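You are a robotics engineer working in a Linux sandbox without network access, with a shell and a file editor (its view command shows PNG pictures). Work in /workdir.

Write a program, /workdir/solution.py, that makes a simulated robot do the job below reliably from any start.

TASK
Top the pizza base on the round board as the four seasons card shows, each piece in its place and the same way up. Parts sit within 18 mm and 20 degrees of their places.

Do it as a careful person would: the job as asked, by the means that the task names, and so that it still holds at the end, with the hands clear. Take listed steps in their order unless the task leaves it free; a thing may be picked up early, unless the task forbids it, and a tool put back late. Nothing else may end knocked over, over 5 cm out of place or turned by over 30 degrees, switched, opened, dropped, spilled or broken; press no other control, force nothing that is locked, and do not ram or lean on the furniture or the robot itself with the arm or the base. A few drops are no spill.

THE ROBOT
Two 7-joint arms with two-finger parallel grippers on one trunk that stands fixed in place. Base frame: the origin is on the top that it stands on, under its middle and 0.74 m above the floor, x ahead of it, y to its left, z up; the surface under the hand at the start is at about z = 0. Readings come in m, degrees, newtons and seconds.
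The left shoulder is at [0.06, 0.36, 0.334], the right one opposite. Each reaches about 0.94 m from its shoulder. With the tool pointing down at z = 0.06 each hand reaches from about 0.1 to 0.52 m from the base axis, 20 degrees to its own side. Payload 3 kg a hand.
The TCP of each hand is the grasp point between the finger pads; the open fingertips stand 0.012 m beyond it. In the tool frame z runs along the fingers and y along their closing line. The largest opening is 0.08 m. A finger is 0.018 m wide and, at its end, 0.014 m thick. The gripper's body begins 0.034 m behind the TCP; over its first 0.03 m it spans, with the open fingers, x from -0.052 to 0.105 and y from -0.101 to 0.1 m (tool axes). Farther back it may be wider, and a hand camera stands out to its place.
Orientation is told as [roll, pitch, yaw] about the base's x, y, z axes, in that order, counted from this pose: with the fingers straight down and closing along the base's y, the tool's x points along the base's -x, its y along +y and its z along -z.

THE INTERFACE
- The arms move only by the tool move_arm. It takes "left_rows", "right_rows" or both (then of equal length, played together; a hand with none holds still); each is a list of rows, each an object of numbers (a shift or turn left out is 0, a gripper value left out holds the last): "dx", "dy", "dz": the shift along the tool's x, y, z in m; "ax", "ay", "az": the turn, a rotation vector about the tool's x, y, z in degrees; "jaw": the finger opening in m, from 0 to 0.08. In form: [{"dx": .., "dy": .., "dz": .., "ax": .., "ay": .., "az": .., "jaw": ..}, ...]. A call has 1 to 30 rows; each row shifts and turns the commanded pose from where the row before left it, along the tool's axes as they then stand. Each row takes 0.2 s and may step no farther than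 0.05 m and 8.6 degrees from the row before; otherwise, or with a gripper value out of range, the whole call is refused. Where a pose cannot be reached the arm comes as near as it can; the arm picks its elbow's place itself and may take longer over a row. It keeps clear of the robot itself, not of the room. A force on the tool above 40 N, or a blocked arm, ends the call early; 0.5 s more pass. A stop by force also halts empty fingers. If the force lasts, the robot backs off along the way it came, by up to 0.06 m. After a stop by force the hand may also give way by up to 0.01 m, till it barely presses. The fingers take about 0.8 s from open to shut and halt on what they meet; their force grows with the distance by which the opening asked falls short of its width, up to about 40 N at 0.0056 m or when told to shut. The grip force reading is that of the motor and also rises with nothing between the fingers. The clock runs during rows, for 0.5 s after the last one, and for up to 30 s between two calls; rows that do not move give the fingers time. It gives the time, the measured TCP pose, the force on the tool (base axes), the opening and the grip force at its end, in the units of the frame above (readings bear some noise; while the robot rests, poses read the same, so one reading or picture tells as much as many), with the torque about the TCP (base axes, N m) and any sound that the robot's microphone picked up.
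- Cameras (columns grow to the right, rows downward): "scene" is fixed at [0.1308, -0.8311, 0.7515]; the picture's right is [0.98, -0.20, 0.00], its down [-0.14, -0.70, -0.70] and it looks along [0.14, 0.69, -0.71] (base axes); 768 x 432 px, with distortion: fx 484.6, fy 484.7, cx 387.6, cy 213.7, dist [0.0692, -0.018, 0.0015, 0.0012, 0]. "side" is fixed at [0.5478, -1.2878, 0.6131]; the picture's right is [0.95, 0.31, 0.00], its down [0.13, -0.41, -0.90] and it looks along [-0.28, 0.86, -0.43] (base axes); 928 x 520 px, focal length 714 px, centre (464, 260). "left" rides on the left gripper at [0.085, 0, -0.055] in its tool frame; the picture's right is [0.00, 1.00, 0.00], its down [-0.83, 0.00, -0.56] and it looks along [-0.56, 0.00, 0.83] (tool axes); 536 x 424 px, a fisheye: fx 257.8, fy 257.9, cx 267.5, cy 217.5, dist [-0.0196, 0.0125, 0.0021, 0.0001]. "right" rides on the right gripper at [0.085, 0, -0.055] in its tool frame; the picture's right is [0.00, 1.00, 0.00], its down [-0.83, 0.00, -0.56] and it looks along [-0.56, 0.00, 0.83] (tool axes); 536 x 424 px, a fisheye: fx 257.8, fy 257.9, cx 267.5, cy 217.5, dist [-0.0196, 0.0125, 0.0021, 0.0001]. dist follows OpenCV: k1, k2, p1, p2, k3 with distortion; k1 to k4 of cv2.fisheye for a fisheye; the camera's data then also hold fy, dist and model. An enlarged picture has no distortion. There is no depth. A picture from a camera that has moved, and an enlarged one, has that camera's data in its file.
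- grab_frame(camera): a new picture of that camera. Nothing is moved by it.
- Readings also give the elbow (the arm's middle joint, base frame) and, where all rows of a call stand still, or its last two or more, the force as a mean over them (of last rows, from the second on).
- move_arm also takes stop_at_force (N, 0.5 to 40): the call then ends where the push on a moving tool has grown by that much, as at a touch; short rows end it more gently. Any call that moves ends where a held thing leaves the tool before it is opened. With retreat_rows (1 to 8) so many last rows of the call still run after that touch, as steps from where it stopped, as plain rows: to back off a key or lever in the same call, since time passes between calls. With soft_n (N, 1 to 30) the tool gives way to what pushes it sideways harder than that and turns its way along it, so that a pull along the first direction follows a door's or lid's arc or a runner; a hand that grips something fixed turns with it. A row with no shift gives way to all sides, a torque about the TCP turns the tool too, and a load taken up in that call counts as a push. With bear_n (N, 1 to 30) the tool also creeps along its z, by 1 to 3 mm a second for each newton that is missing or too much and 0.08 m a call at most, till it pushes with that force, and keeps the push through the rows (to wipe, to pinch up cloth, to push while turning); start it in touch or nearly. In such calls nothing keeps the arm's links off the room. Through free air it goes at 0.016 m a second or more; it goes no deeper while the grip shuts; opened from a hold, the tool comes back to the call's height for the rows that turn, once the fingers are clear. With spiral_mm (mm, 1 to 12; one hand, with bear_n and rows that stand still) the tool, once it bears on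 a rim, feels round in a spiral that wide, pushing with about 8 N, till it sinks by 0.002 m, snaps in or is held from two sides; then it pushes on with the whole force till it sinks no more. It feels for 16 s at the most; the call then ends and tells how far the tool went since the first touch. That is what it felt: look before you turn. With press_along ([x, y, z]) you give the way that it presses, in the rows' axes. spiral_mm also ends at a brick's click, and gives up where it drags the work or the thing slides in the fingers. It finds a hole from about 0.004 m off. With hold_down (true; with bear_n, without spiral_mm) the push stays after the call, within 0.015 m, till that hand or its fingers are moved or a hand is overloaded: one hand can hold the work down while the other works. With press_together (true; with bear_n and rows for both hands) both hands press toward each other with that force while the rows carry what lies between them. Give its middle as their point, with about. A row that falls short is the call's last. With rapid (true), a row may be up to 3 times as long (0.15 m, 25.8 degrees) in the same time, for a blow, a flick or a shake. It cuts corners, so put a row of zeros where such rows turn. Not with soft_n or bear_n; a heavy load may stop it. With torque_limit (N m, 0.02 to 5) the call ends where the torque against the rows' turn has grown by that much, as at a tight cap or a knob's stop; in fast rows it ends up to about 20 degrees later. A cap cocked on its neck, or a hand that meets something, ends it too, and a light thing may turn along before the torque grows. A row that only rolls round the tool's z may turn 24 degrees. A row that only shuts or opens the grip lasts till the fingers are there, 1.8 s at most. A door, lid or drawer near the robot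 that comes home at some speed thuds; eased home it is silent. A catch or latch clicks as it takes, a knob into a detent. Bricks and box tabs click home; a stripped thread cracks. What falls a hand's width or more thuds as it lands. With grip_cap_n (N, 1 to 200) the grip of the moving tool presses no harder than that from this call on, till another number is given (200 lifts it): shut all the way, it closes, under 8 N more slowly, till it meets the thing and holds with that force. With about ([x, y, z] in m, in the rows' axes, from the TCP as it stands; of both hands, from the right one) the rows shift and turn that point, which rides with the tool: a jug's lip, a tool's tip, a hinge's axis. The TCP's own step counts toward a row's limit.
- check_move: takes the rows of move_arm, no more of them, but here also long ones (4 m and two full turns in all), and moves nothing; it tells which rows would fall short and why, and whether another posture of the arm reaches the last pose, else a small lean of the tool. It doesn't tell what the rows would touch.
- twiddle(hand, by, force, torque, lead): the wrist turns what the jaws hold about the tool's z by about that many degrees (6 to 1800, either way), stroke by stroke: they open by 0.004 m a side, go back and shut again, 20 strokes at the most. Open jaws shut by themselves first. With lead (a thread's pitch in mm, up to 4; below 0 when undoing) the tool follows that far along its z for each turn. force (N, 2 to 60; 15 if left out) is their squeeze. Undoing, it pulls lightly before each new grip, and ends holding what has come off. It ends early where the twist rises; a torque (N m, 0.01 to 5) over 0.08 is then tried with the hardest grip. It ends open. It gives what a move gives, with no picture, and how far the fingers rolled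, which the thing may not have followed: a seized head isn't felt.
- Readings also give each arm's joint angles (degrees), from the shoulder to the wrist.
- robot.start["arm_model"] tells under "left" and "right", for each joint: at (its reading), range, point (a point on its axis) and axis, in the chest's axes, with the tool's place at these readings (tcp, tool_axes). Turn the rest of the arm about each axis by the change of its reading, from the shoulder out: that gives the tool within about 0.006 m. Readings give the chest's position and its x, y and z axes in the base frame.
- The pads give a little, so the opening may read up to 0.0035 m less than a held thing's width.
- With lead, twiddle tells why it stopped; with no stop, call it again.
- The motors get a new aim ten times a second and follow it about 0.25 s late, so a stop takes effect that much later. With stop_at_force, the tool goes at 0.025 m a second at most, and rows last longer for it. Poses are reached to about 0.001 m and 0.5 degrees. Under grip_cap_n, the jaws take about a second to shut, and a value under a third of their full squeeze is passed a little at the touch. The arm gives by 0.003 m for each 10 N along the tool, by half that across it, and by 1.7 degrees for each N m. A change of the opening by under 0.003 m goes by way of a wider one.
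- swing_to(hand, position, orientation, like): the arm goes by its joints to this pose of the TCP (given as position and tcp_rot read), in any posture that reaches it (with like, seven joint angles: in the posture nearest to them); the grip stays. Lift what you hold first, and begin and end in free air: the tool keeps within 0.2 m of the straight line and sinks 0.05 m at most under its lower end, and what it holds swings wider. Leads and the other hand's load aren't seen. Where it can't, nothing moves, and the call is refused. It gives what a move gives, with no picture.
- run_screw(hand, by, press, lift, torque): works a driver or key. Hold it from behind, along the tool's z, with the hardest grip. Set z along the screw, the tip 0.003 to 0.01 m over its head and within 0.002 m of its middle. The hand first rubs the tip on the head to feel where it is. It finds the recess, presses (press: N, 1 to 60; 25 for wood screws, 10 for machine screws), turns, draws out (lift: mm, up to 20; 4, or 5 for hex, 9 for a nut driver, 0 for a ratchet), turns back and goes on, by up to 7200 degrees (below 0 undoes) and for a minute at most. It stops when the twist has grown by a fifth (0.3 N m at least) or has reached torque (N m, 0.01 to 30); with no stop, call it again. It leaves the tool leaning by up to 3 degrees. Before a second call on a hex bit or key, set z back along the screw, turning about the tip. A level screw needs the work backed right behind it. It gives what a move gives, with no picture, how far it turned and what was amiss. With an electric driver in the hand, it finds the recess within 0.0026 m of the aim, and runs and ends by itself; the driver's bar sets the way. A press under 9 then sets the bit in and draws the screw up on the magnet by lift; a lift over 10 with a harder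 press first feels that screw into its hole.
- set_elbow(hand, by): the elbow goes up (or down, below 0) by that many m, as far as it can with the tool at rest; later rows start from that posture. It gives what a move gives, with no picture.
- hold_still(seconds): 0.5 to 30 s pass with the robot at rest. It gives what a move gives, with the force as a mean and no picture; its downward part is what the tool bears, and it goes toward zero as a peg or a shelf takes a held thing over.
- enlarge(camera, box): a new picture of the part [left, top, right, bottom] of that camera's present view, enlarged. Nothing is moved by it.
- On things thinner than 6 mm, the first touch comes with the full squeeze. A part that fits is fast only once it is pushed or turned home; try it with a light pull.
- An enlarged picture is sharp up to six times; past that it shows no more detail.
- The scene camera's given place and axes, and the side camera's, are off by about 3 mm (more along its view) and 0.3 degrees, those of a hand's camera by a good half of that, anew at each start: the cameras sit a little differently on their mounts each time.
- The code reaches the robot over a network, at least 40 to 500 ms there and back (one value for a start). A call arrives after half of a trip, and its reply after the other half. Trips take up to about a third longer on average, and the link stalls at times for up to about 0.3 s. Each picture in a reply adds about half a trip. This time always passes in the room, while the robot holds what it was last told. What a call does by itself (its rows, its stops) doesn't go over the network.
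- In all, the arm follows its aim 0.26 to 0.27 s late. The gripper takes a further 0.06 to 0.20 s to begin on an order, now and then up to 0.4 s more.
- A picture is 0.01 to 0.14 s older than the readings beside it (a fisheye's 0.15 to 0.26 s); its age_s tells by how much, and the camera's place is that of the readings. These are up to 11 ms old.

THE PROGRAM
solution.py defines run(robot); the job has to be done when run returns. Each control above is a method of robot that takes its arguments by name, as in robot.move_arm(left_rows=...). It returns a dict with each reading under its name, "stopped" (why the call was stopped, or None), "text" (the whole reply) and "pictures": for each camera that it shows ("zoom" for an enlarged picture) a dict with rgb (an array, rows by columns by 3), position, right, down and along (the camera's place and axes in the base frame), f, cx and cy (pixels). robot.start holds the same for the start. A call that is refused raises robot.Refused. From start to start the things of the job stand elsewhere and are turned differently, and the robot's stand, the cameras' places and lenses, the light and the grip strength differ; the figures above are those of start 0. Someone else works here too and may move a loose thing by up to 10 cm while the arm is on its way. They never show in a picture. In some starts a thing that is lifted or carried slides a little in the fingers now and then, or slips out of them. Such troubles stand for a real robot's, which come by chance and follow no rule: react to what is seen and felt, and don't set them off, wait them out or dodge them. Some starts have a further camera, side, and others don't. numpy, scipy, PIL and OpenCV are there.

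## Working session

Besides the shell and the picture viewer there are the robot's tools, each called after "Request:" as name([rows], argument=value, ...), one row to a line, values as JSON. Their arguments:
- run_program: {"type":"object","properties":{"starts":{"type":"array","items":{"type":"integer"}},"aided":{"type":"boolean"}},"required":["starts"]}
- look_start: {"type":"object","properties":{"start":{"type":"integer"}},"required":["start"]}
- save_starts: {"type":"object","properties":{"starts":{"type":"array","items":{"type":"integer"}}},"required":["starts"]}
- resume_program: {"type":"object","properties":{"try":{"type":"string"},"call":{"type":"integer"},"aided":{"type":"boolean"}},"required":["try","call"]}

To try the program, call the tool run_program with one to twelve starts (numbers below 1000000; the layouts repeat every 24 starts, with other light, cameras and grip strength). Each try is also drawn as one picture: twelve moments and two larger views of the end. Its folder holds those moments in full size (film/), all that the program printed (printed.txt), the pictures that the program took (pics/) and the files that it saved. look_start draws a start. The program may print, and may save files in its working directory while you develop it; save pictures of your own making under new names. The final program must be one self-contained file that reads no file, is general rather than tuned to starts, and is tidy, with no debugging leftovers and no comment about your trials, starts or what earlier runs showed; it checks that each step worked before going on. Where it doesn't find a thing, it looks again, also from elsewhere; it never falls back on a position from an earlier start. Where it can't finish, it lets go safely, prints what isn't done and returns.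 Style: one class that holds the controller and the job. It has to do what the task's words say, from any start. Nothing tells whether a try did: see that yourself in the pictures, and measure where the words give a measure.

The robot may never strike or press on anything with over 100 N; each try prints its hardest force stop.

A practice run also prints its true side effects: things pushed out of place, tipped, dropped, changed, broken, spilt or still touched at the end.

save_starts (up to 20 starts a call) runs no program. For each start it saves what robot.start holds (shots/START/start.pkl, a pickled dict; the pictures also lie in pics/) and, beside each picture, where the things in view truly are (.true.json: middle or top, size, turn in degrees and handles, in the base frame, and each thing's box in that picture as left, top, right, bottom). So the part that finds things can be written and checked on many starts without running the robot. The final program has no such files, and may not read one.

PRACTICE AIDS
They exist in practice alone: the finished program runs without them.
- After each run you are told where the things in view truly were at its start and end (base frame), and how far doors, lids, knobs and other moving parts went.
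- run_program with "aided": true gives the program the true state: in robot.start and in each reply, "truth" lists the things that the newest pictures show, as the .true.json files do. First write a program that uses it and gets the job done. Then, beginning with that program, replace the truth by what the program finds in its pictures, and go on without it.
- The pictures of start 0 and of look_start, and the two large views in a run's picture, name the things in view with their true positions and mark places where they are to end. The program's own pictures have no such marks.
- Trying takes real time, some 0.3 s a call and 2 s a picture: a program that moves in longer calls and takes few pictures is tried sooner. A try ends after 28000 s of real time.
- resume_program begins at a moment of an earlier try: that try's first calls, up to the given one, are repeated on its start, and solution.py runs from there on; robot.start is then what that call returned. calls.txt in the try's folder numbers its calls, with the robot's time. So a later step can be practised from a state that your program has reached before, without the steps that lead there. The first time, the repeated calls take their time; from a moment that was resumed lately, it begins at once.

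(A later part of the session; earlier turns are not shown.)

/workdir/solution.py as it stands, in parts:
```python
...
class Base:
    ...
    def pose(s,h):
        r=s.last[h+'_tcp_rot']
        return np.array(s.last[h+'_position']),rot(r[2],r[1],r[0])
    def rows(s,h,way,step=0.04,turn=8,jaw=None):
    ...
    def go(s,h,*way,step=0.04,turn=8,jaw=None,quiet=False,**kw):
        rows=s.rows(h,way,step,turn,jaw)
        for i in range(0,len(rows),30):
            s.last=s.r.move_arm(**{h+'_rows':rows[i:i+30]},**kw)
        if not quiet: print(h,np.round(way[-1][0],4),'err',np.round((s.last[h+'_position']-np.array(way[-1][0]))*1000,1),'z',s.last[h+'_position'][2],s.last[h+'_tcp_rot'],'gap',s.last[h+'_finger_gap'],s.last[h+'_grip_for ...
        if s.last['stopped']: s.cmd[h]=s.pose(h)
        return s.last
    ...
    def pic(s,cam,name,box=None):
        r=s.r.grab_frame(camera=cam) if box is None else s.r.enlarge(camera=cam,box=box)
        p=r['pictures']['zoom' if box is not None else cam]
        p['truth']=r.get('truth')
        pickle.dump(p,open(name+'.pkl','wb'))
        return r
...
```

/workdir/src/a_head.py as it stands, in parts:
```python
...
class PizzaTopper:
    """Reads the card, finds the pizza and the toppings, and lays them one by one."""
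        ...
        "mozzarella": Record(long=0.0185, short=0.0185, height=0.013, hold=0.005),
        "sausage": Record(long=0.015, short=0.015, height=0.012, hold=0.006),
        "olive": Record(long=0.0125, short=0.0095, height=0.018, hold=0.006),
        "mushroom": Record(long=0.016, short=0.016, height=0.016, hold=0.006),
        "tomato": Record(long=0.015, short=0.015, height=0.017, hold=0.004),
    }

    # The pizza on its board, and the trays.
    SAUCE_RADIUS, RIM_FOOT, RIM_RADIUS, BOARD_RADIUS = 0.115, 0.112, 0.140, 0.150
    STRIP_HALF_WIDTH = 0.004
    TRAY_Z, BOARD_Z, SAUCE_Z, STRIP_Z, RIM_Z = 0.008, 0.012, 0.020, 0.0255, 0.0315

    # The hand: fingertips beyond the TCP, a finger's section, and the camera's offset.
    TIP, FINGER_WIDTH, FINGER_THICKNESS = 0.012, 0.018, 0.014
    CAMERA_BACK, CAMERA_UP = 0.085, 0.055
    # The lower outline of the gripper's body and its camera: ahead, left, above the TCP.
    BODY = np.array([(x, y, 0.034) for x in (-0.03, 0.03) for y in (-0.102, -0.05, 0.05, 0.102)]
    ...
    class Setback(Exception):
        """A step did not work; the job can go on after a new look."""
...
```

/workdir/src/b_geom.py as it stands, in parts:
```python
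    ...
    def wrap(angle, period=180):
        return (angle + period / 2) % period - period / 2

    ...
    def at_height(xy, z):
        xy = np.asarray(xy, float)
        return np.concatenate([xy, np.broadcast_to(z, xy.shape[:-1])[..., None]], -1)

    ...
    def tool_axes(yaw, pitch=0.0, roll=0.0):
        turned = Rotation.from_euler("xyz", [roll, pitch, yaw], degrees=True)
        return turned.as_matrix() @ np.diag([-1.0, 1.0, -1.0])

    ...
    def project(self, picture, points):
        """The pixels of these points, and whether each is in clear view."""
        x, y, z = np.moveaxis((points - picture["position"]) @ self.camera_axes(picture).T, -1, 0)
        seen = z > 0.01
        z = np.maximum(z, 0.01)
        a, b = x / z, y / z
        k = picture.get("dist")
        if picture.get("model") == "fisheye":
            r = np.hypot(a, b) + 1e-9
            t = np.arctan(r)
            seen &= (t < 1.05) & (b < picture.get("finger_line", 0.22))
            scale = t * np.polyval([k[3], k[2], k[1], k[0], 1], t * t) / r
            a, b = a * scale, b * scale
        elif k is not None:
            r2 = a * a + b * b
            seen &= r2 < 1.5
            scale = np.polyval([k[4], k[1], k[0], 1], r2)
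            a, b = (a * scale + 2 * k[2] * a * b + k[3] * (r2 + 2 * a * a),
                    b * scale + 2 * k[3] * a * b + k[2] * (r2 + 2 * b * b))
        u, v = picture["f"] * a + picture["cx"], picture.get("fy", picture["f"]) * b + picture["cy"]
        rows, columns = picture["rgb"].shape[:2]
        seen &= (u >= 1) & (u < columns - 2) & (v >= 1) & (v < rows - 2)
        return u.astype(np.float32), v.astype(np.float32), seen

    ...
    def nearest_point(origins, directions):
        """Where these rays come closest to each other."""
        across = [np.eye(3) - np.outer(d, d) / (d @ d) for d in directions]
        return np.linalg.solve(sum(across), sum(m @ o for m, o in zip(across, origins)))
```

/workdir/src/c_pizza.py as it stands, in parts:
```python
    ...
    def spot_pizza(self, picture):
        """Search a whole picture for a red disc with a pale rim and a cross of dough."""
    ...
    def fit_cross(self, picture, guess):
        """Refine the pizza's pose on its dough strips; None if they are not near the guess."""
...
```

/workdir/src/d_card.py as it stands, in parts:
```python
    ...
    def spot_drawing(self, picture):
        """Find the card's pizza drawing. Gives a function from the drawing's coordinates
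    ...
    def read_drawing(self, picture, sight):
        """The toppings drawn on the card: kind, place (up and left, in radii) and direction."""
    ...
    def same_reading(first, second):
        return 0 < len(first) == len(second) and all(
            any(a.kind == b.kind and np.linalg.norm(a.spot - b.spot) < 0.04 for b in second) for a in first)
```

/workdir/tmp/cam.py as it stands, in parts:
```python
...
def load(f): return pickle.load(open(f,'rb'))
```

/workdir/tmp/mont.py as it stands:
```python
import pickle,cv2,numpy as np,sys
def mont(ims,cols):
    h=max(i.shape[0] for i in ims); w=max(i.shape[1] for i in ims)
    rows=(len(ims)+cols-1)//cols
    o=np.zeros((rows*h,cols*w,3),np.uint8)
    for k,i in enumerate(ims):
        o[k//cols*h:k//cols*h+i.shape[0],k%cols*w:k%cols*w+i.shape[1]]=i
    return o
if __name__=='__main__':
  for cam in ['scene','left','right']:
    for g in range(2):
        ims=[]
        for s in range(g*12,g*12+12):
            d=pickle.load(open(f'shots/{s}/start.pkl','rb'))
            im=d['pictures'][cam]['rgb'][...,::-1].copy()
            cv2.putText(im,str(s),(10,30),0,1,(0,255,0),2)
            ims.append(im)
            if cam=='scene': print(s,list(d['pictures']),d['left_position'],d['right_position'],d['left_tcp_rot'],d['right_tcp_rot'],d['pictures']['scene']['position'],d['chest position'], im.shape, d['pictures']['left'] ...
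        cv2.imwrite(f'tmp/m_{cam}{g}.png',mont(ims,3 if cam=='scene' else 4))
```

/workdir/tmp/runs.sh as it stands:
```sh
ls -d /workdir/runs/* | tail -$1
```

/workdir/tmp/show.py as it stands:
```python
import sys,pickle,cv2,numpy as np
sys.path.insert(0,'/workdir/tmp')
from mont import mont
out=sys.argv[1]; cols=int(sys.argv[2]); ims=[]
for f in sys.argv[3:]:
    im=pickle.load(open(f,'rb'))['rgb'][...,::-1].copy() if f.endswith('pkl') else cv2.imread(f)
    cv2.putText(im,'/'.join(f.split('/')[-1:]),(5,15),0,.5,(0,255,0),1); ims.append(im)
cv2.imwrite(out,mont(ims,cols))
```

```bash
cd /workdir; sed -i 's/= 0.115, 0.112, 0.140, 0.150/= 0.114, 0.112, 0.140, 0.150/' src/a_head.py
cat > src/f_motion.py <<'E'
    # ------------------------------------------------------------------ moving

    def measured_pose(self, hand):
        roll, pitch, yaw = self.state[hand + "_tcp_rot"]
        return np.array(self.state[hand + "_position"], float), self.tool_axes(yaw, pitch, roll)

    def heading(self, hand):
        """The hand's yaw, counted within half a turn of the middle of its wrist's range."""
        ahead = -self.aim[hand][1][:, 0]
        middle = self.bearing(hand, self.aim[hand][0][:2])
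        return middle + self.wrap(np.degrees(np.arctan2(ahead[1], ahead[0])) - middle, 360)

    def bearing(self, hand, xy):
        dx, dy = xy - self.SHOULDERS[hand]
        return np.degrees(np.arctan2(dy, dx))

    def gap(self, hand):
        return self.state[hand + "_finger_gap"]

    def move(self, hand, poses, step=0.04, jaw=None, **options):
        """Go along straight lines through these poses. False if the move was stopped early."""
        position, axes = self.aim[hand]
        rows, reached = [], []
        for goal, goal_axes in poses:
            shift, turn = goal - position, Rotation.from_matrix(axes.T @ goal_axes).as_rotvec(degrees=True)
            count = int(np.ceil(max(np.linalg.norm(shift) / step, np.linalg.norm(turn) / 8) - 1e-3))
            for _ in range(count):
                rows.append(dict(zip(("dx", "dy", "dz", "ax", "ay", "az"),
                                     (np.r_[axes.T @ shift, turn] / count).tolist())))
                position = position + shift / count
                axes = axes @ Rotation.from_rotvec(turn / count, degrees=True).as_matrix()
                reached.append((position, axes))
        if not rows:
            rows, reached = [{"dz": 0.0}], [self.aim[hand]]
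        if jaw is not None:
            rows[0]["jaw"] = float(np.clip(jaw, 0, 0.08))
        for first in range(0, len(rows), 30):
            self.state = self.robot.move_arm(**{hand + "_rows": rows[first:first + 30]}, **options)
            self.aim[hand] = reached[first:first + 30][-1]
            if self.state["stopped"] or np.linalg.norm(self.measured_pose(hand)[0] - self.aim[hand][0]) > 0.012:
                self.aim[hand] = self.measured_pose(hand)
                return False
        return True

    def move_to(self, hand, xy, z, yaw, **options):
        return self.move(hand, [(self.at_height(xy, z), self.tool_axes(yaw))], **options)

    def set_jaw(self, hand, opening):
        self.move(hand, [], jaw=opening, grip_cap_n=self.GRIP_FORCE)

    def travel(self, hand, xy, z, yaw, pitch=0.0, **options):
        """Rise, go over to a pose and sink to it. Where the straight way would brush the card
        or the robot's uprights, the hand turns over the middle of the table."""
        start, start_yaw = self.aim[hand][0], self.heading(hand)
        level = max(min(start[2], z), self.CARRY_Z)
        start_z, end_z = max(start[2], level), max(z, level)
        corners = np.array([[*start[:2], start_z, start_yaw], [*xy, end_z, yaw]])
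        line = np.linspace(*corners, 12)
        room = [self.body_room(p[:2], p[2], p[3]) for p in line]
        if min(room) < min(0.02, room[0], room[-1]) - 0.002:
            inner = corners.copy()
            inner[:, 0] = np.clip(inner[:, 0], self.pizza.xy[0] - 0.08, self.pizza.xy[0] + 0.06)
            corners = np.array([corners[0], *inner, corners[1]])
        poses = [(np.array([*start[:2], start_z]), self.aim[hand][1])]
        for a, b in zip(corners, corners[1:]):
            poses += [(p[:3], self.tool_axes(p[3], pitch)) for p in np.linspace(a, b, 2 + int(abs(b - a)[3] > 150))[1:]]
        poses.append((self.at_height(xy, z), self.tool_axes(yaw, pitch)))
        if not self.move(hand, poses, **options):
            raise self.Setback(f"the {hand} hand stopped on its way: {self.state['stopped']}")

    def park(self, hand):
        side = 1 if hand == "left" else -1
        spot = np.array([0.33, self.pizza.xy[1] + side * 0.39])
        if np.linalg.norm(self.aim[hand][0] - self.at_height(spot, self.PARK_Z)) > 0.02:
            self.travel(hand, spot, self.PARK_Z, 0.0, jaw=0.06)

    def take_over(self, hand):
        """Get the other hand out of this one's way."""
        self.park("right" if hand == "left" else "left")

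E
cat > src/g_plan.py <<'E'
    # ------------------------------------------------------------------ planning a grip

    def body_room(self, xy, z, yaw):
        """How far the gripper's body stays from the card's plane and the robot's uprights."""
        outline = self.at_height(xy + self.BODY[:, :2] @ self.turn(yaw).T, z + self.BODY[:, 2])
        apart = np.linalg.norm(outline[:, None, :2] - self.UPRIGHTS[:, :2], axis=-1) - self.UPRIGHTS[:, 2]
        if self.card is None:
            return apart.min()
        return min(apart.min(), ((outline - self.card.point) @ self.card.normal).min())

    def relief(self, points, floor=0.0):
        """The height of the board and the bare pizza under these points; elsewhere, the floor."""
        local = (points - self.pizza.xy) @ self.turn(self.pizza.angle)
        radius = np.linalg.norm(local, axis=-1)
        height = np.where(np.abs(local).min(-1) < self.STRIP_HALF_WIDTH, self.STRIP_Z, self.SAUCE_Z)
        height = np.maximum(height, np.minimum(self.SAUCE_Z + 1.1 * (radius - self.RIM_FOOT), self.RIM_Z))
        return np.select([radius < self.RIM_RADIUS, radius < self.BOARD_RADIUS], [height, self.BOARD_Z], floor)

    def distance_to(self, piece, points):
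        """How far these points lie outside a piece's outline."""
        shape = self.KINDS[piece.kind]
        local = np.abs((points - piece.xy) @ self.turn(piece.angle))
        local[..., 0] = np.maximum(local[..., 0] - (shape.long - shape.short), 0)
        return np.linalg.norm(local, axis=-1) - shape.short

    def finger_prints(self, xy, yaw, width, opening, margin=0.0):
        """Points of the area that both fingertips sweep between a width and an opening."""
        ahead = np.linspace(-1, 1, 5) * (self.FINGER_WIDTH / 2 + margin)
        side = np.linspace(width / 2, opening / 2 + self.FINGER_THICKNESS + margin, 6)
        points = np.stack(np.meshgrid(ahead, np.r_[side, -side]), -1).reshape(-1, 2)
        return xy + points @ self.turn(yaw).T

    def rate_pose(self, hand, xy, floor, yaw, width, opening, others):
        """The cost of having the fingers round a piece at this spot and yaw, and how high above
        the floor the fingertips have to stay there."""
        away = yaw - self.bearing(hand, xy)
        room = self.body_room(xy, floor + self.TIP, yaw)
        if abs(away) > 105 or room < 0.004:
            return np.inf, 0.0
        prints = self.finger_prints(xy, yaw, width, opening)
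        free = min((self.distance_to(other, prints).min() for other in others), default=1.0)
        rises = [max(self.relief(self.finger_prints(xy, yaw, width, opening, margin), floor).max() - floor, 0)
                 for margin in (0.0, 0.0015, 0.003)]
        # Other people's things stand beyond the trays.
        reach = np.abs((xy + self.BODY[:, :2] @ self.turn(yaw).T)[:, 1] - self.pizza.xy[1]).max()
        cost = (max(0.005 - free, 0) * 700 + max(-free, 0) * 3000 + np.mean(rises) * 500
                + max(0.025 - room, 0) * 200 + max(reach - 0.40, 0) * 60
                + (max(abs(away) - 70, 0) / 30) ** 2 + abs(yaw) / 150)
        return cost, rises[1]

    def plan_transfer(self, hand, piece, goal, goal_angle):
        """Choose the hand's yaw for taking and for laying a piece, and the height of the grip."""
        shape = self.KINDS[piece.kind]
        others = [p for p in self.pieces if p is not piece]
        goal_floor = float(self.relief(goal, self.TRAY_Z))

        def best(xy, floor, yaws, width, slack):
            near = [p for p in others if np.linalg.norm(p.xy - xy) < 0.08]
            return min((*self.rate_pose(hand, xy, floor, yaw, width, width + extra, near), yaw, width + extra)
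                       for yaw in yaws for extra in slack)

        if shape.long == shape.short:
            every = np.arange(-180, 180, 4.0)
            grips = [(0.0, 2 * shape.short, every, every)]
        else:
            halves = np.array([-360, -180, 0, 180])
            grips = [(penalty, 2 * radius, piece.angle + across + halves, goal_angle + across + halves)
                     for penalty, radius, across in ((0.0, shape.short, 0), (4.0, shape.long, 90))]
        plans = []
        for penalty, width, take_yaws, lay_yaws in grips:
            take_cost, take_rise, take_yaw, opening = best(piece.xy, piece.floor, take_yaws, width, [0.014])
            if take_cost > 3:
                take_cost, take_rise, take_yaw, opening = best(piece.xy, piece.floor, take_yaws, width, [0.008])
            lay_cost, lay_rise, lay_yaw, _ = best(goal, goal_floor, lay_yaws, width, [0.004])
            hold = max(take_rise + 0.001, min(lay_rise + 0.001, shape.hold), 0.002)
            plans.append(Record(cost=penalty + take_cost + lay_cost, hand=hand, width=width, opening=opening,
                                take_yaw=take_yaw, lay_yaw=lay_yaw, hold=hold,
                                lay_z=goal_floor + self.TIP + max(hold, lay_rise) + 0.0005))
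        return min(plans, key=lambda plan: plan.cost)

E
cat > src/h_job.py <<'E'
    # ------------------------------------------------------------------ looking

    def snap(self, camera):
        self.shot = self.robot.grab_frame(camera=camera)
        picture = dict(self.shot["pictures"][camera])
        if self.held:
            picture["finger_line"] = 0.1
        return picture

    def look(self, hand, xy, z, yaw, **options):
        """Bring the hand's camera over a spot and note where the pizza and the pieces are."""
        drop = z + self.CAMERA_UP - self.SAUCE_Z
        spot = xy + self.turn(yaw) @ (self.CAMERA_BACK - 0.42 * drop, 0.0)
        for _ in range(12):
            if self.body_room(spot, z, yaw) > 0.02:
                break
            spot = spot + 0.01 * np.array([np.sign(self.pizza.xy[0] - spot[0]), 0])
        self.travel(hand, spot, z, yaw, **options)
        picture = self.snap(hand)
        self.note_pizza(picture)
        self.note_pieces(picture)
        return picture

    def note_pizza(self, picture):
        pizza = self.fit_cross(picture, self.pizza)
        if pizza and pizza.support >= 40:
            self.pizza = pizza
        return pizza

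    def find_pizza(self):
        for picture in self.robot.start["pictures"].values():
            self.pizza = self.pizza or self.spot_pizza(picture)
        self.take_over("left")
        self.look("left", self.pizza.xy, self.WIDE_LOOK_Z, 0.0, jaw=0.08)

    def read_card(self):
        readings = []
        for ahead, left, z in ((0.08, 0.09, 0.29), (0.08, -0.04, 0.27), (0.05, 0.03, 0.33)):
            self.travel("left", self.pizza.xy + (ahead, left), z, 0.0, pitch=-30)
            picture = self.snap("left")
            sight = self.spot_drawing(picture)
            if sight is None:
                continue
            marks = self.read_drawing(picture, sight)
            for other, other_sight, other_marks in readings:
                if self.same_reading(marks, other_marks):
                    origins = [picture["position"], other["position"]]
                    right, left, top, bottom = (
                        self.nearest_point(origins, [sight(end), other_sight(end)])
                        for end in np.array([(1, 0), (-1, 0), (0, 1), (0, -1)]))
                    normal = np.cross(right - left, top - bottom)
                    self.card = Record(point=(top + bottom) / 2, normal=normal / np.linalg.norm(normal))
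                    order = list(self.KINDS)
                    self.places = sorted(marks, key=lambda m: (order.index(m.kind), round(np.ptp(np.abs(m.spot)), 1)))
                    return
            readings.append((picture, sight, marks))

    # ------------------------------------------------------------------ the job

    def place_xy(self, place):
        return self.pizza.xy + self.turn(self.pizza.angle) @ place.spot * self.SAUCE_RADIUS

    def take(self, plan, piece):
        hand, shape = plan.hand, self.KINDS[piece.kind]
        self.travel(hand, piece.xy, piece.floor + self.TIP + shape.height + 0.008, plan.take_yaw, jaw=plan.opening)
        self.move_to(hand, piece.xy, piece.floor + self.TIP + plan.hold, plan.take_yaw, step=0.005, stop_at_force=3)
        self.set_jaw(hand, 0.0)
        print('   gap', self.gap(hand), self.state[hand + '_grip_force'], 'z', self.state[hand + '_position'][2], self.state['stopped'])
        self.held = piece

    def lay(self, plan, goal):
        hand = plan.hand
        self.travel(hand, goal, self.CARRY_Z, plan.lay_yaw, step=0.03)
        self.move_to(hand, goal, plan.lay_z + 0.016, plan.lay_yaw, step=0.01)
        self.move_to(hand, goal, plan.lay_z, plan.lay_yaw, step=0.003, stop_at_force=2.5)
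        print('   lay', self.gap(hand), np.round((self.state[hand + '_position'] - self.at_height(goal, plan.lay_z)) * 1000, 1), self.state['stopped'])
        self.set_jaw(hand, self.gap(hand) + 0.005)
        print('   open', self.gap(hand), self.state[hand + '_contact_force'])
        self.held = None
        self.move_to(hand, goal, plan.lay_z + 0.025, plan.lay_yaw, step=0.008)

    def run(self):
        self.find_pizza()
        self.read_card()
        for hand, side in (("left", 1), ("right", -1)):
            self.take_over(hand)
            self.look(hand, self.pizza.xy + (-0.02, side * 0.26), self.WIDE_LOOK_Z, 0.0)
        for place in self.places:
            goal = self.place_xy(place)
            free = [p for p in self.pieces if p.kind == place.kind and np.linalg.norm(p.xy - self.pizza.xy) > 0.15]
            piece = min(free, key=lambda p: np.linalg.norm(p.xy - goal))
            hand = "left" if piece.xy[1] > self.pizza.xy[1] else "right"
            try:
                self.take_over(hand)
                plan = self.plan_transfer(hand, piece, goal, place.angle + self.pizza.angle)
                self.look(hand, piece.xy, self.CLOSE_LOOK_Z - 0.02, plan.take_yaw, jaw=plan.opening)
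                piece = min((p for p in self.pieces if p.kind == place.kind), key=lambda p: np.linalg.norm(p.xy - piece.xy))
                plan = self.plan_transfer(hand, piece, goal, place.angle + self.pizza.angle)
                print(place.kind, np.round(place.spot * 114), hand, {k: round(float(v), 4) for k, v in vars(plan).items() if k != 'hand'})
                self.take(plan, piece)
                self.pieces.remove(piece)
                self.look(hand, (goal + self.pizza.xy) / 2, self.CARRY_Z, plan.lay_yaw, step=0.03)
                self.lay(plan, goal)
                self.look(hand, (goal + self.pizza.xy) / 2, self.CLOSE_LOOK_Z, plan.lay_yaw)
            except self.Setback as e:
                print('SETBACK', e)
                self.held = None
                self.look(hand, self.aim[hand][0][:2], self.CLOSE_LOOK_Z, self.heading(hand), jaw=0.06)
        self.look(hand, self.pizza.xy, self.WIDE_LOOK_Z, 0.0)
        self.park(hand)


def run(robot):
    PizzaTopper(robot).run()
E
cat > tmp/dev_truth.py <<'E'


import pickle
class Dev(PizzaTopper):
    n = 0
    def snap(self, camera):
        p = super().snap(camera)
        p['truth'] = self.shot.get('truth'); p['gap'] = self.gap(camera) if camera in self.aim else None
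        p['pizza'] = self.pizza and (self.pizza.xy, self.pizza.angle)
        p['card'] = self.card and (self.card.point, self.card.normal)
        self.n += 1
        pickle.dump(p, open('p%03d.pkl' % self.n, 'wb'))
        return p
    def note_pieces(self, picture):
        T = picture['truth']; T = T['things'] if isinstance(T, dict) else T
        for t in T:
            kind = [k for k in self.KINDS if k in t['name']][0]
            xy = np.array(t['centre'][:2])
            if t['foot_top_z'][0] > 0.035: continue
            self.pieces = [p for p in self.pieces if np.linalg.norm(p.xy - xy) > 0.012]
            self.pieces.append(Record(kind=kind, xy=xy, floor=t['foot_top_z'][0], angle=self.wrap(t['yaw'])))

def run(robot):
    Dev(robot).run()
E
cat src/[a-h]_*.py tmp/dev_truth.py > solution.py; python3 -m py_compile solution.py
```

```text
(no output)
```

Request:
run_program(starts=[0], aided=true)

```text
start 0: the program ran to its end; ended at 22 s after 17 calls; force stops 0; side effects: none; picture: runs/007_start0/film.png
truly, at the start (base frame, m): mozzarella slice middle [0.226, -0.477, 0.015], turned -89.0 degrees; sausage slice middle [0.292, -0.476, 0.014], turned -52.0 degrees; sausage slice middle [0.358, -0.475, 0.014], turned -15.0 degrees; sausage slice middle [0.424, -0.473, 0.014], turned 22.0 degrees; mozzarella slice middle [0.273, 0.114, 0.015], turned -31.0 degrees; black olive middle [0.339, 0.113, 0.017], turned 6.0 degrees; black olive middle [0.405, 0.111, 0.017], turned 43.0 degrees; black olive middle [0.471, 0.109, 0.017], turned 80.0 degrees; mozzarella slice middle [0.268, 0.05, 0.015], turned 29.0 degrees; mushroom cap middle [0.334, 0.049, 0.016], turned 66.0 degrees; mushroom cap middle [0.4, 0.047, 0.016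], turned 103.0 degrees; mushroom cap middle [0.466, 0.046, 0.016], turned 140.0 degrees; mozzarella slice middle [0.228, -0.413, 0.015], turned 91.0 degrees; tomato half middle [0.294, -0.412, 0.016], turned 128.0 degrees; tomato half middle [0.36, -0.411, 0.016], turned 165.0 degrees; tomato half middle [0.426, -0.409, 0.016], turned -158.0 degrees
truly, at the end (base frame, m): mozzarella slice middle [0.226, -0.477, 0.015], turned -89.0 degrees; sausage slice middle [0.292, -0.476, 0.014], turned -52.0 degrees; sausage slice middle [0.358, -0.475, 0.014], turned -15.0 degrees; sausage slice middle [0.424, -0.473, 0.014], turned 22.0 degrees; mozzarella slice middle [0.273, 0.114, 0.015], turned -31.0 degrees; black olive middle [0.339, 0.113, 0.017], turned 6.0 degrees; black olive middle [0.405, 0.111, 0.017], turned 43.0 degrees; black olive middle [0.471, 0.109, 0.017], turned 80.0 degrees; mozzarella slice middle [0.268, 0.05, 0.015], turned 29.0 degrees; mushroom cap middle [0.334, 0.049, 0.016], turned 66.0 degrees; mushroom cap middle [0.4, 0.047, 0.016], turned 103.0 degrees; mushroom cap middle [0.466, 0.046, 0.016], turned 140.0 degrees; mozzarella slice middle [0.228, -0.413, 0.015], turned 91.0 degrees; tomato half middle [0.294, -0.412, 0.016], turned 128.0 degrees; tomato half middle [0.36, -0.411, 0.016], turned 165.0 degrees; tomato half middle [0.426, -0.409, 0.016], turned -158.0 degrees
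```

```bash
cd /workdir; cat $(sh tmp/runs.sh 1)/printed.txt | tr -d "'" | cut -c1-200
```

```text
(no output)
```

```bash
cd /workdir; d=$(sh tmp/runs.sh 1); ls $d; python3 tmp/show.py tmp/a.png 4 $d/p00[1-4].pkl; cat > tmp/t2.py <<'E'
import sys,glob,time; sys.path.insert(0,'tmp')
from cam import load
exec(''.join(open(f).read() for f in sorted(glob.glob('src/[a-d]_*.py'))))
J=PizzaTopper.__new__(PizzaTopper)
J.pizza=Record(xy=np.array([0.357,-0.185]),angle=0)
for f in sys.argv[1:]:
    p=load(f); g=J.spot_drawing(p)
    if g is None: print(f,'none'); continue
    m=J.read_drawing(p,g)
    print(f,len(m),' '.join(f'{a.kind[:3]}{np.round(a.spot*115).astype(int)}'+(f'{a.angle:.0f}' if a.kind=='olive' else '') for a in m))
E
python3 tmp/t2.py $d/p00[2-4].pkl
```

```text
calls.txt
film
film.png
p001.pkl
p002.pkl
p003.pkl
p004.pkl
p005.pkl
p006.pkl
p007.pkl
pics
printed.txt
solution.py
/workdir/runs/007_start0/p002.pkl 0 
/workdir/runs/007_start0/p003.pkl none
/workdir/runs/007_start0/p004.pkl 16 mus[-26  86] oli[27 86]90 mus[-64  64] oli[64 64]91 moz[-32  32] moz[33 33] mus[-86  26] oli[86 26]91 tom[-86 -26] moz[-32 -33] moz[ 33 -33] sau[ 86 -27] tom[-63 -64] sau[ 64 -64] tom[-26 -86] sau[ 27 -87]
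```

View /workdir/tmp/a.png

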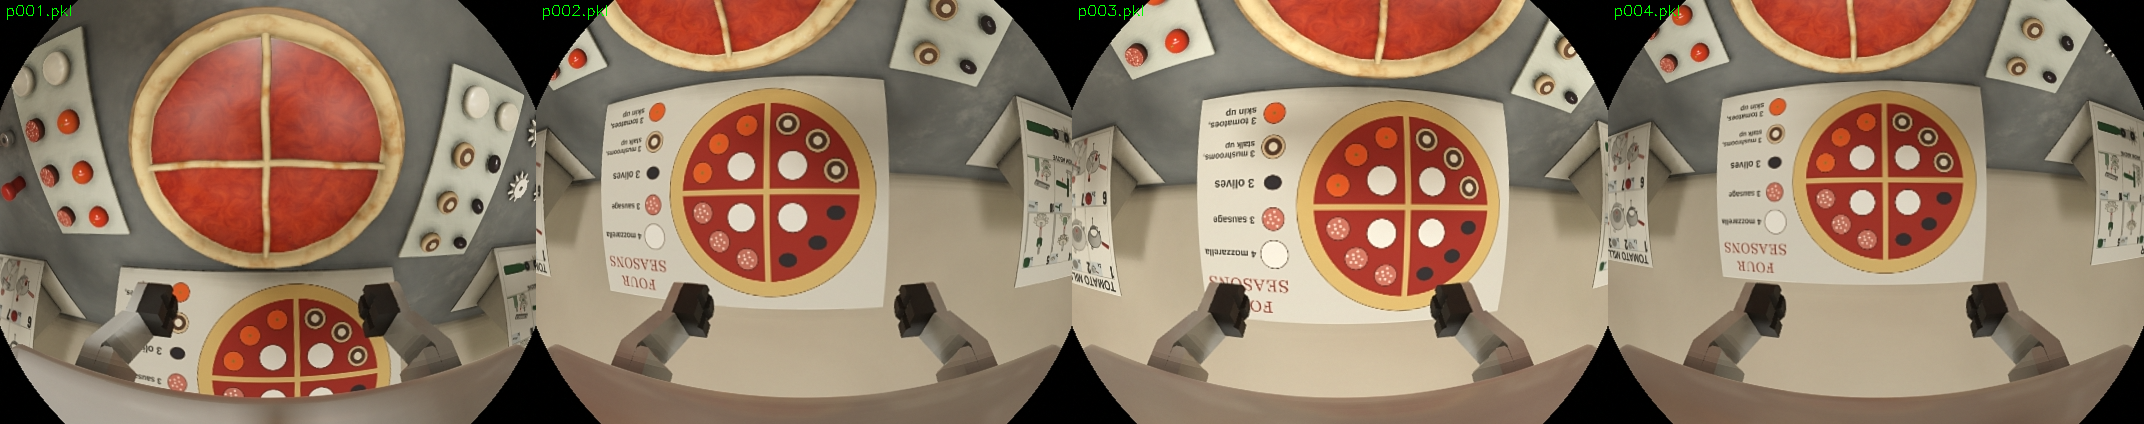

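```bash
cd /workdir; sed -i 's/((0.08, 0.09, 0.29), (0.08, -0.04, 0.27), (0.05, 0.03, 0.33))/((0.08, 0.09, 0.32), (0.08, -0.04, 0.31), (0.05, 0.03, 0.35))/; s/pitch=-30/pitch=-36/' src/h_job.py; cat src/[a-h]_*.py tmp/dev_truth.py > solution.py
```

```text
(no output)
```

Request:
run_program(starts=[0], aided=true)

```text
start 0: the program crashed; ended at 24 s after 18 calls; force stops 0; side effects: seasons mozzarella2 is still touched; picture: runs/008_start0/film.png
truly, at the start (base frame, m): mozzarella slice middle [0.226, -0.477, 0.015], turned -89.0 degrees; sausage slice middle [0.292, -0.476, 0.014], turned -52.0 degrees; sausage slice middle [0.358, -0.475, 0.014], turned -15.0 degrees; sausage slice middle [0.424, -0.473, 0.014], turned 22.0 degrees; mozzarella slice middle [0.273, 0.114, 0.015], turned -31.0 degrees; black olive middle [0.339, 0.113, 0.017], turned 6.0 degrees; black olive middle [0.405, 0.111, 0.017], turned 43.0 degrees; black olive middle [0.471, 0.109, 0.017], turned 80.0 degrees; mozzarella slice middle [0.268, 0.05, 0.015], turned 29.0 degrees; mushroom cap middle [0.334, 0.049, 0.016], turned 66.0 degrees; mushroom cap middle [0.4, 0.047, 0.016], turned 103.0 degrees; mushroom cap middle [0.466, 0.046, 0.016], turned 140.0 degrees; mozzarella slice middle [0.228, -0.413, 0.015], turned 91.0 degrees; tomato half middle [0.294, -0.412, 0.016], turned 128.0 degrees; tomato half middle [0.36, -0.411, 0.016], turned 165.0 degrees; tomato half middle [0.426, -0.409, 0.016], turned -158.0 degrees
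truly, at the end (base frame, m): mozzarella slice middle [0.226, -0.477, 0.015], turned -89.0 degrees; sausage slice middle [0.292, -0.476, 0.014], turned -52.0 degrees; sausage slice middle [0.358, -0.475, 0.014], turned -15.0 degrees; sausage slice middle [0.424, -0.473, 0.014], turned 22.0 degrees; mozzarella slice middle [0.273, 0.114, 0.015], turned -31.0 degrees; black olive middle [0.339, 0.113, 0.017], turned 6.0 degrees; black olive middle [0.405, 0.111, 0.017], turned 43.0 degrees; black olive middle [0.471, 0.109, 0.017], turned 80.0 degrees; mozzarella slice middle [0.268, 0.049, 0.015], turned 29.0 degrees; mushroom cap middle [0.334, 0.049, 0.016], turned 66.0 degrees; mushroom cap middle [0.4, 0.047, 0.016], turned 103.0 degrees; mushroom cap middle [0.466, 0.046, 0.016], turned 140.0 degrees; mozzarella slice middle [0.228, -0.413, 0.015], turned 91.0 degrees; tomato half middle [0.294, -0.412, 0.016], turned 128.0 degrees; tomato half middle [0.36, -0.411, 0.016], turned 165.0 degrees; tomato half middle [0.426, -0.409, 0.016], turned -158.0 degrees
mozzarella [-32.  32.] left {'cost': 2.75, 'width': 0.037, 'opening': 0.051, 'take_yaw': 0.0, 'lay_yaw': 0.0, 'hold': 0.005, 'lay_z': 0.038}
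   gap 0.0324 3.6 z 0.0258 None
Traceback (most recent call last):
  File "solution.py", line 567, in run
    Dev(robot).run()
    ~~~~~~~~~~~~~~^^
  File "solution.py", line 530, in run
    self.pieces.remove(piece)
    ~~~~~~~~~~~~~~~~~~^^^^^^^
ValueError: The truth value of an array with more than one element is ambiguous. Use a.any() or a.all()
```

```bash
cd /workdir; cat $(sh tmp/runs.sh 1)/printed.txt | tr -d "'" | cut -c1-200
```

```text
mozzarella [-32.  32.] left {cost: 2.75, width: 0.037, opening: 0.051, take_yaw: 0.0, lay_yaw: 0.0, hold: 0.005, lay_z: 0.038}
   gap 0.0324 3.6 z 0.0258 None
Traceback (most recent call last):
  File "solution.py", line 567, in run
    Dev(robot).run()
    ~~~~~~~~~~~~~~^^
  File "solution.py", line 530, in run
    self.pieces.remove(piece)
    ~~~~~~~~~~~~~~~~~~^^^^^^^
ValueError: The truth value of an array with more than one element is ambiguous. Use a.any() or a.all()
```

```bash
cd /workdir; sed -i 's/self.pieces.remove(piece)/self.pieces = [p for p in self.pieces if p is not piece]/' src/h_job.py; cat src/[a-h]_*.py tmp/dev_truth.py > solution.py
```

```text
(no output)
```

Request:
run_program(starts=[0], aided=true)

```text
start 0: the program ran to its end; ended at 296 s after 203 calls; force stops 0; side effects: none; picture: runs/009_start0/film.png
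truly, at the start (base frame, m): mozzarella slice middle [0.226, -0.477, 0.015], turned -89.0 degrees; sausage slice middle [0.292, -0.476, 0.014], turned -52.0 degrees; sausage slice middle [0.358, -0.475, 0.014], turned -15.0 degrees; sausage slice middle [0.424, -0.473, 0.014], turned 22.0 degrees; mozzarella slice middle [0.273, 0.114, 0.015], turned -31.0 degrees; black olive middle [0.339, 0.113, 0.017], turned 6.0 degrees; black olive middle [0.405, 0.111, 0.017], turned 43.0 degrees; black olive middle [0.471, 0.109, 0.017], turned 80.0 degrees; mozzarella slice middle [0.268, 0.05, 0.015], turned 29.0 degrees; mushroom cap middle [0.334, 0.049, 0.016], turned 66.0 degrees; mushroom cap middle [0.4, 0.047, 0.016], turned 103.0 degrees; mushroom cap middle [0.466, 0.046, 0.016], turned 140.0 degrees; mozzarella slice middle [0.228, -0.413, 0.015], turned 91.0 degrees; tomato half middle [0.294, -0.412, 0.016], turned 128.0 degrees; tomato half middle [0.36, -0.411, 0.016], turned 165.0 degrees; tomato half middle [0.426, -0.409, 0.016], turned -158.0 degrees
truly, at the end (base frame, m): mozzarella slice middle [0.226, -0.477, 0.015], turned -89.0 degrees; sausage slice middle [0.381, -0.272, 0.026], turned 28.0 degrees; sausage slice middle [0.442, -0.213, 0.026], turned -3.0 degrees; sausage slice middle [0.418, -0.248, 0.026], turned -14.0 degrees; mozzarella slice middle [0.384, -0.144, 0.027], turned -29.0 degrees; black olive middle [0.381, -0.101, 0.029], turned -89.0 degrees; black olive middle [0.419, -0.126, 0.029], turned 91.0 degrees; black olive middle [0.442, -0.158, 0.029], turned 92.0 degrees; mozzarella slice middle [0.344, -0.142, 0.03], turned 33.0 degrees; mushroom cap middle [0.293, -0.123, 0.028], turned 30.0 degrees; mushroom cap middle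 [0.331, -0.099, 0.028], turned 3.0 degrees; mushroom cap middle [0.273, -0.158, 0.028], turned 156.0 degrees; mozzarella slice middle [0.228, -0.413, 0.015], turned 91.0 degrees; tomato half middle [0.294, -0.412, 0.016], turned 128.0 degrees; tomato half middle [0.326, -0.275, 0.028], turned -143.0 degrees; tomato half middle [0.426, -0.409, 0.016], turned -158.0 degrees
80.0, 'hold': 0.006, 'lay_z': 0.0385}
   gap 0.028 7.9 z 0.0249 None
   lay 0.0278 [-0.5 -1.7  0. ] None
   open 0.0329 [0.4, -0.2, -0.4]
olive [64. 63.] left {'cost': 8.0833, 'width': 0.025, 'opening': 0.039, 'take_yaw': -47.0, 'lay_yaw': 1.3243, 'hold': 0.006, 'lay_z': 0.04}
   gap 0.0237 8.6 z 0.0254 None
   lay 0.0237 [ 0.1  0.2 -0.7] None
   open 0.0289 [-0.3, 0.5, 0.3]
olive [26. 85.] left {'cost': 3.5903, 'width': 0.019, 'opening': 0.033, 'take_yaw': 6.0, 'lay_yaw': -88.6534, 'hold': 0.006, 'lay_z': 0.0385}
   gap 0.0176 6.2 z 0.0243 None
   lay 0.0176 [-0.9 -0.5 -1.2] stopped in row 6 (left hand): the force on the tool changed by as much as was asked; the commanded pose now lies on the row's line, as far along as the tool got
   open 0.0221 [0.2, 0.0, -0.2]
olive [86. 26.] left {'cost': 8.2836, 'width': 0.025, 'opening': 0.039, 'take_yaw': -10.0, 'lay_yaw': 2.0539, 'hold': 0.006, 'lay_z': 0.0385}
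   gap 0.024 8.0 z 0.0268 None
   lay 0.024 [0.7 0.4 1.4] None
   open 0.0288 [0.4, -0.1, 0.9]
mushroom [-63.  63.] left {'cost': 0.24, 'width': 0.032, 'opening': 0.046, 'take_yaw': 0.0, 'lay_yaw': -36.0, 'hold': 0.002, 'lay_z': 0.0345}
   gap 0.0301 8.4 z 0.022 None
   lay 0.0301 [0.8 0.4 0.3] None
   open 0.0352 [0.2, -0.2, 0.3]
mushroom [-26.  86.] left {'cost': 3.9135, 'width': 0.032, 'opening': 0.046, 'take_yaw': 0.0, 'lay_yaw': -100.0, 'hold': 0.006, 'lay_z': 0.0385}
   gap 0.0303 8.9 z 0.027 None
   lay 0.0303 [0.6 0.  0.3] stopped in row 6 (left hand): the force on the tool changed by as much as was asked; the commanded pose now lies on the row's line, as far along as the tool got
   open 0.0353 [-0.7, 0.2, 0.0]
mushroom [-85.  26.] left {'cost': 4.6703, 'width': 0.032, 'opening': 0.046, 'take_yaw': 0.0, 'lay_yaw': 16.0, 'hold': 0.006, 'lay_z': 0.0398}
   gap 0.0299 8.1 z 0.0269 None
   lay 0.0299 [-0.1 -0.6 -0.5] None
   open 0.0351 [-1.1, 0.0, 0.4]
tomato [-63. -63.] right {'cost': 0.24, 'width': 0.03, 'opening': 0.044, 'take_yaw': 0.0, 'lay_yaw': 36.0, 'hold': 0.002, 'lay_z': 0.0345}
SETBACK the right hand stopped on its way: None
tomato [-86. -26.] right {'cost': 2.75, 'width': 0.03, 'opening': 0.044, 'take_yaw': 0.0, 'lay_yaw': 0.0, 'hold': 0.004, 'lay_z': 0.038}
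SETBACK the right hand stopped on its way: None
tomato [-26. -86.] right {'cost': 3.0967, 'width': 0.03, 'opening': 0.044, 'take_yaw': 0.0, 'lay_yaw': 52.0, 'hold': 0.004, 'lay_z': 0.038}
   gap 0.0285 9.0 z 0.0236 None
   lay 0.0285 [1.  1.3 1.2] None
   open 0.0336 [0.1, 0.5, -0.1]
```

```bash
cd /workdir; cat $(sh tmp/runs.sh 1)/printed.txt | tr -d "'" | cut -c1-160 | paste -s | sed 's/\t \+/ | /g; s/\t/\n/g'
```

```text
mozzarella [-32.  32.] left {cost: 2.75, width: 0.037, opening: 0.051, take_yaw: 0.0, lay_yaw: 0.0, hold: 0.005, lay_z: 0.038} | gap 0.0325 4.0 z 0.0248 None | lay 0.0287 [ 0.  -0.2  0.5] None | open 0.0341 [-0.6, 0.2, 0.7]
mozzarella [32. 32.] left {cost: 2.8673, width: 0.037, opening: 0.051, take_yaw: 0.0, lay_yaw: 0.0, hold: 0.005, lay_z: 0.038} | gap 0.0329 10.2 z 0.0245 None | lay 0.0308 [-0.4  0.1 -0.1] None | open 0.0359 [-0.2, 0.5, -0.3]
SETBACK the right hand stopped on its way: None
SETBACK the right hand stopped on its way: None
sausage [ 63. -63.] right {cost: 0.24, width: 0.03, opening: 0.044, take_yaw: 0.0, lay_yaw: -36.0, hold: 0.002, lay_z: 0.0345} | gap 0.028 7.7 z 0.0227 None | lay 0.028 [-0.5  1.5  0.1] stopped in row 6 (right hand): the force on the tool changed by as much as was asked; the commanded pose now lies on the rows line | open 0.033 [0.8, 0.4, -0.1]
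sausage [ 85. -26.] right {cost: 3.1781, width: 0.03, opening: 0.044, take_yaw: 0.0, lay_yaw: 12.0, hold: 0.006, lay_z: 0.0385} | gap 0.0276 7.9 z 0.0256 None | lay 0.0276 [-0.3 -1.4 -0.6] None | open 0.0326 [-0.6, -0.8, -0.2]
sausage [ 26. -85.] right {cost: 3.491, width: 0.03, opening: 0.044, take_yaw: 0.0, lay_yaw: 80.0, hold: 0.006, lay_z: 0.0385} | gap 0.028 7.9 z 0.0249 None | lay 0.0278 [-0.5 -1.7  0. ] None | open 0.0329 [0.4, -0.2, -0.4]
olive [64. 63.] left {cost: 8.0833, width: 0.025, opening: 0.039, take_yaw: -47.0, lay_yaw: 1.3243, hold: 0.006, lay_z: 0.04} | gap 0.0237 8.6 z 0.0254 None | lay 0.0237 [ 0.1  0.2 -0.7] None | open 0.0289 [-0.3, 0.5, 0.3]
olive [26. 85.] left {cost: 3.5903, width: 0.019, opening: 0.033, take_yaw: 6.0, lay_yaw: -88.6534, hold: 0.006, lay_z: 0.0385} | gap 0.0176 6.2 z 0.0243 None | lay 0.0176 [-0.9 -0.5 -1.2] stopped in row 6 (left hand): the force on the tool changed by as much as was asked; the commanded pose now lies on the rows line | open 0.0221 [0.2, 0.0, -0.2]
olive [86. 26.] left {cost: 8.2836, width: 0.025, opening: 0.039, take_yaw: -10.0, lay_yaw: 2.0539, hold: 0.006, lay_z: 0.0385} | gap 0.024 8.0 z 0.0268 None | lay 0.024 [0.7 0.4 1.4] None | open 0.0288 [0.4, -0.1, 0.9]
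mushroom [-63.  63.] left {cost: 0.24, width: 0.032, opening: 0.046, take_yaw: 0.0, lay_yaw: -36.0, hold: 0.002, lay_z: 0.0345} | gap 0.0301 8.4 z 0.022 None | lay 0.0301 [0.8 0.4 0.3] None | open 0.0352 [0.2, -0.2, 0.3]
mushroom [-26.  86.] left {cost: 3.9135, width: 0.032, opening: 0.046, take_yaw: 0.0, lay_yaw: -100.0, hold: 0.006, lay_z: 0.0385} | gap 0.0303 8.9 z 0.027 None | lay 0.0303 [0.6 0.  0.3] stopped in row 6 (left hand): the force on the tool changed by as much as was asked; the commanded pose now lies on the rows line, a | open 0.0353 [-0.7, 0.2, 0.0]
mushroom [-85.  26.] left {cost: 4.6703, width: 0.032, opening: 0.046, take_yaw: 0.0, lay_yaw: 16.0, hold: 0.006, lay_z: 0.0398} | gap 0.0299 8.1 z 0.0269 None | lay 0.0299 [-0.1 -0.6 -0.5] None | open 0.0351 [-1.1, 0.0, 0.4]
tomato [-63. -63.] right {cost: 0.24, width: 0.03, opening: 0.044, take_yaw: 0.0, lay_yaw: 36.0, hold: 0.002, lay_z: 0.0345}
SETBACK the right hand stopped on its way: None
tomato [-86. -26.] right {cost: 2.75, width: 0.03, opening: 0.044, take_yaw: 0.0, lay_yaw: 0.0, hold: 0.004, lay_z: 0.038}
SETBACK the right hand stopped on its way: None
tomato [-26. -86.] right {cost: 3.0967, width: 0.03, opening: 0.044, take_yaw: 0.0, lay_yaw: 52.0, hold: 0.004, lay_z: 0.038} | gap 0.0285 9.0 z 0.0236 None | lay 0.0285 [1.  1.3 1.2] None | open 0.0336 [0.1, 0.5, -0.1]
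```

```bash
cd /workdir; d=$(sh tmp/runs.sh 1); ls $d/*.pkl | wc -l; python3 tmp/show.py tmp/a.png 4 $d/p00[6-9].pkl $d/p01[01].pkl $(ls $d/p*.pkl | tail -3 | head -2)
```

```text
48
```

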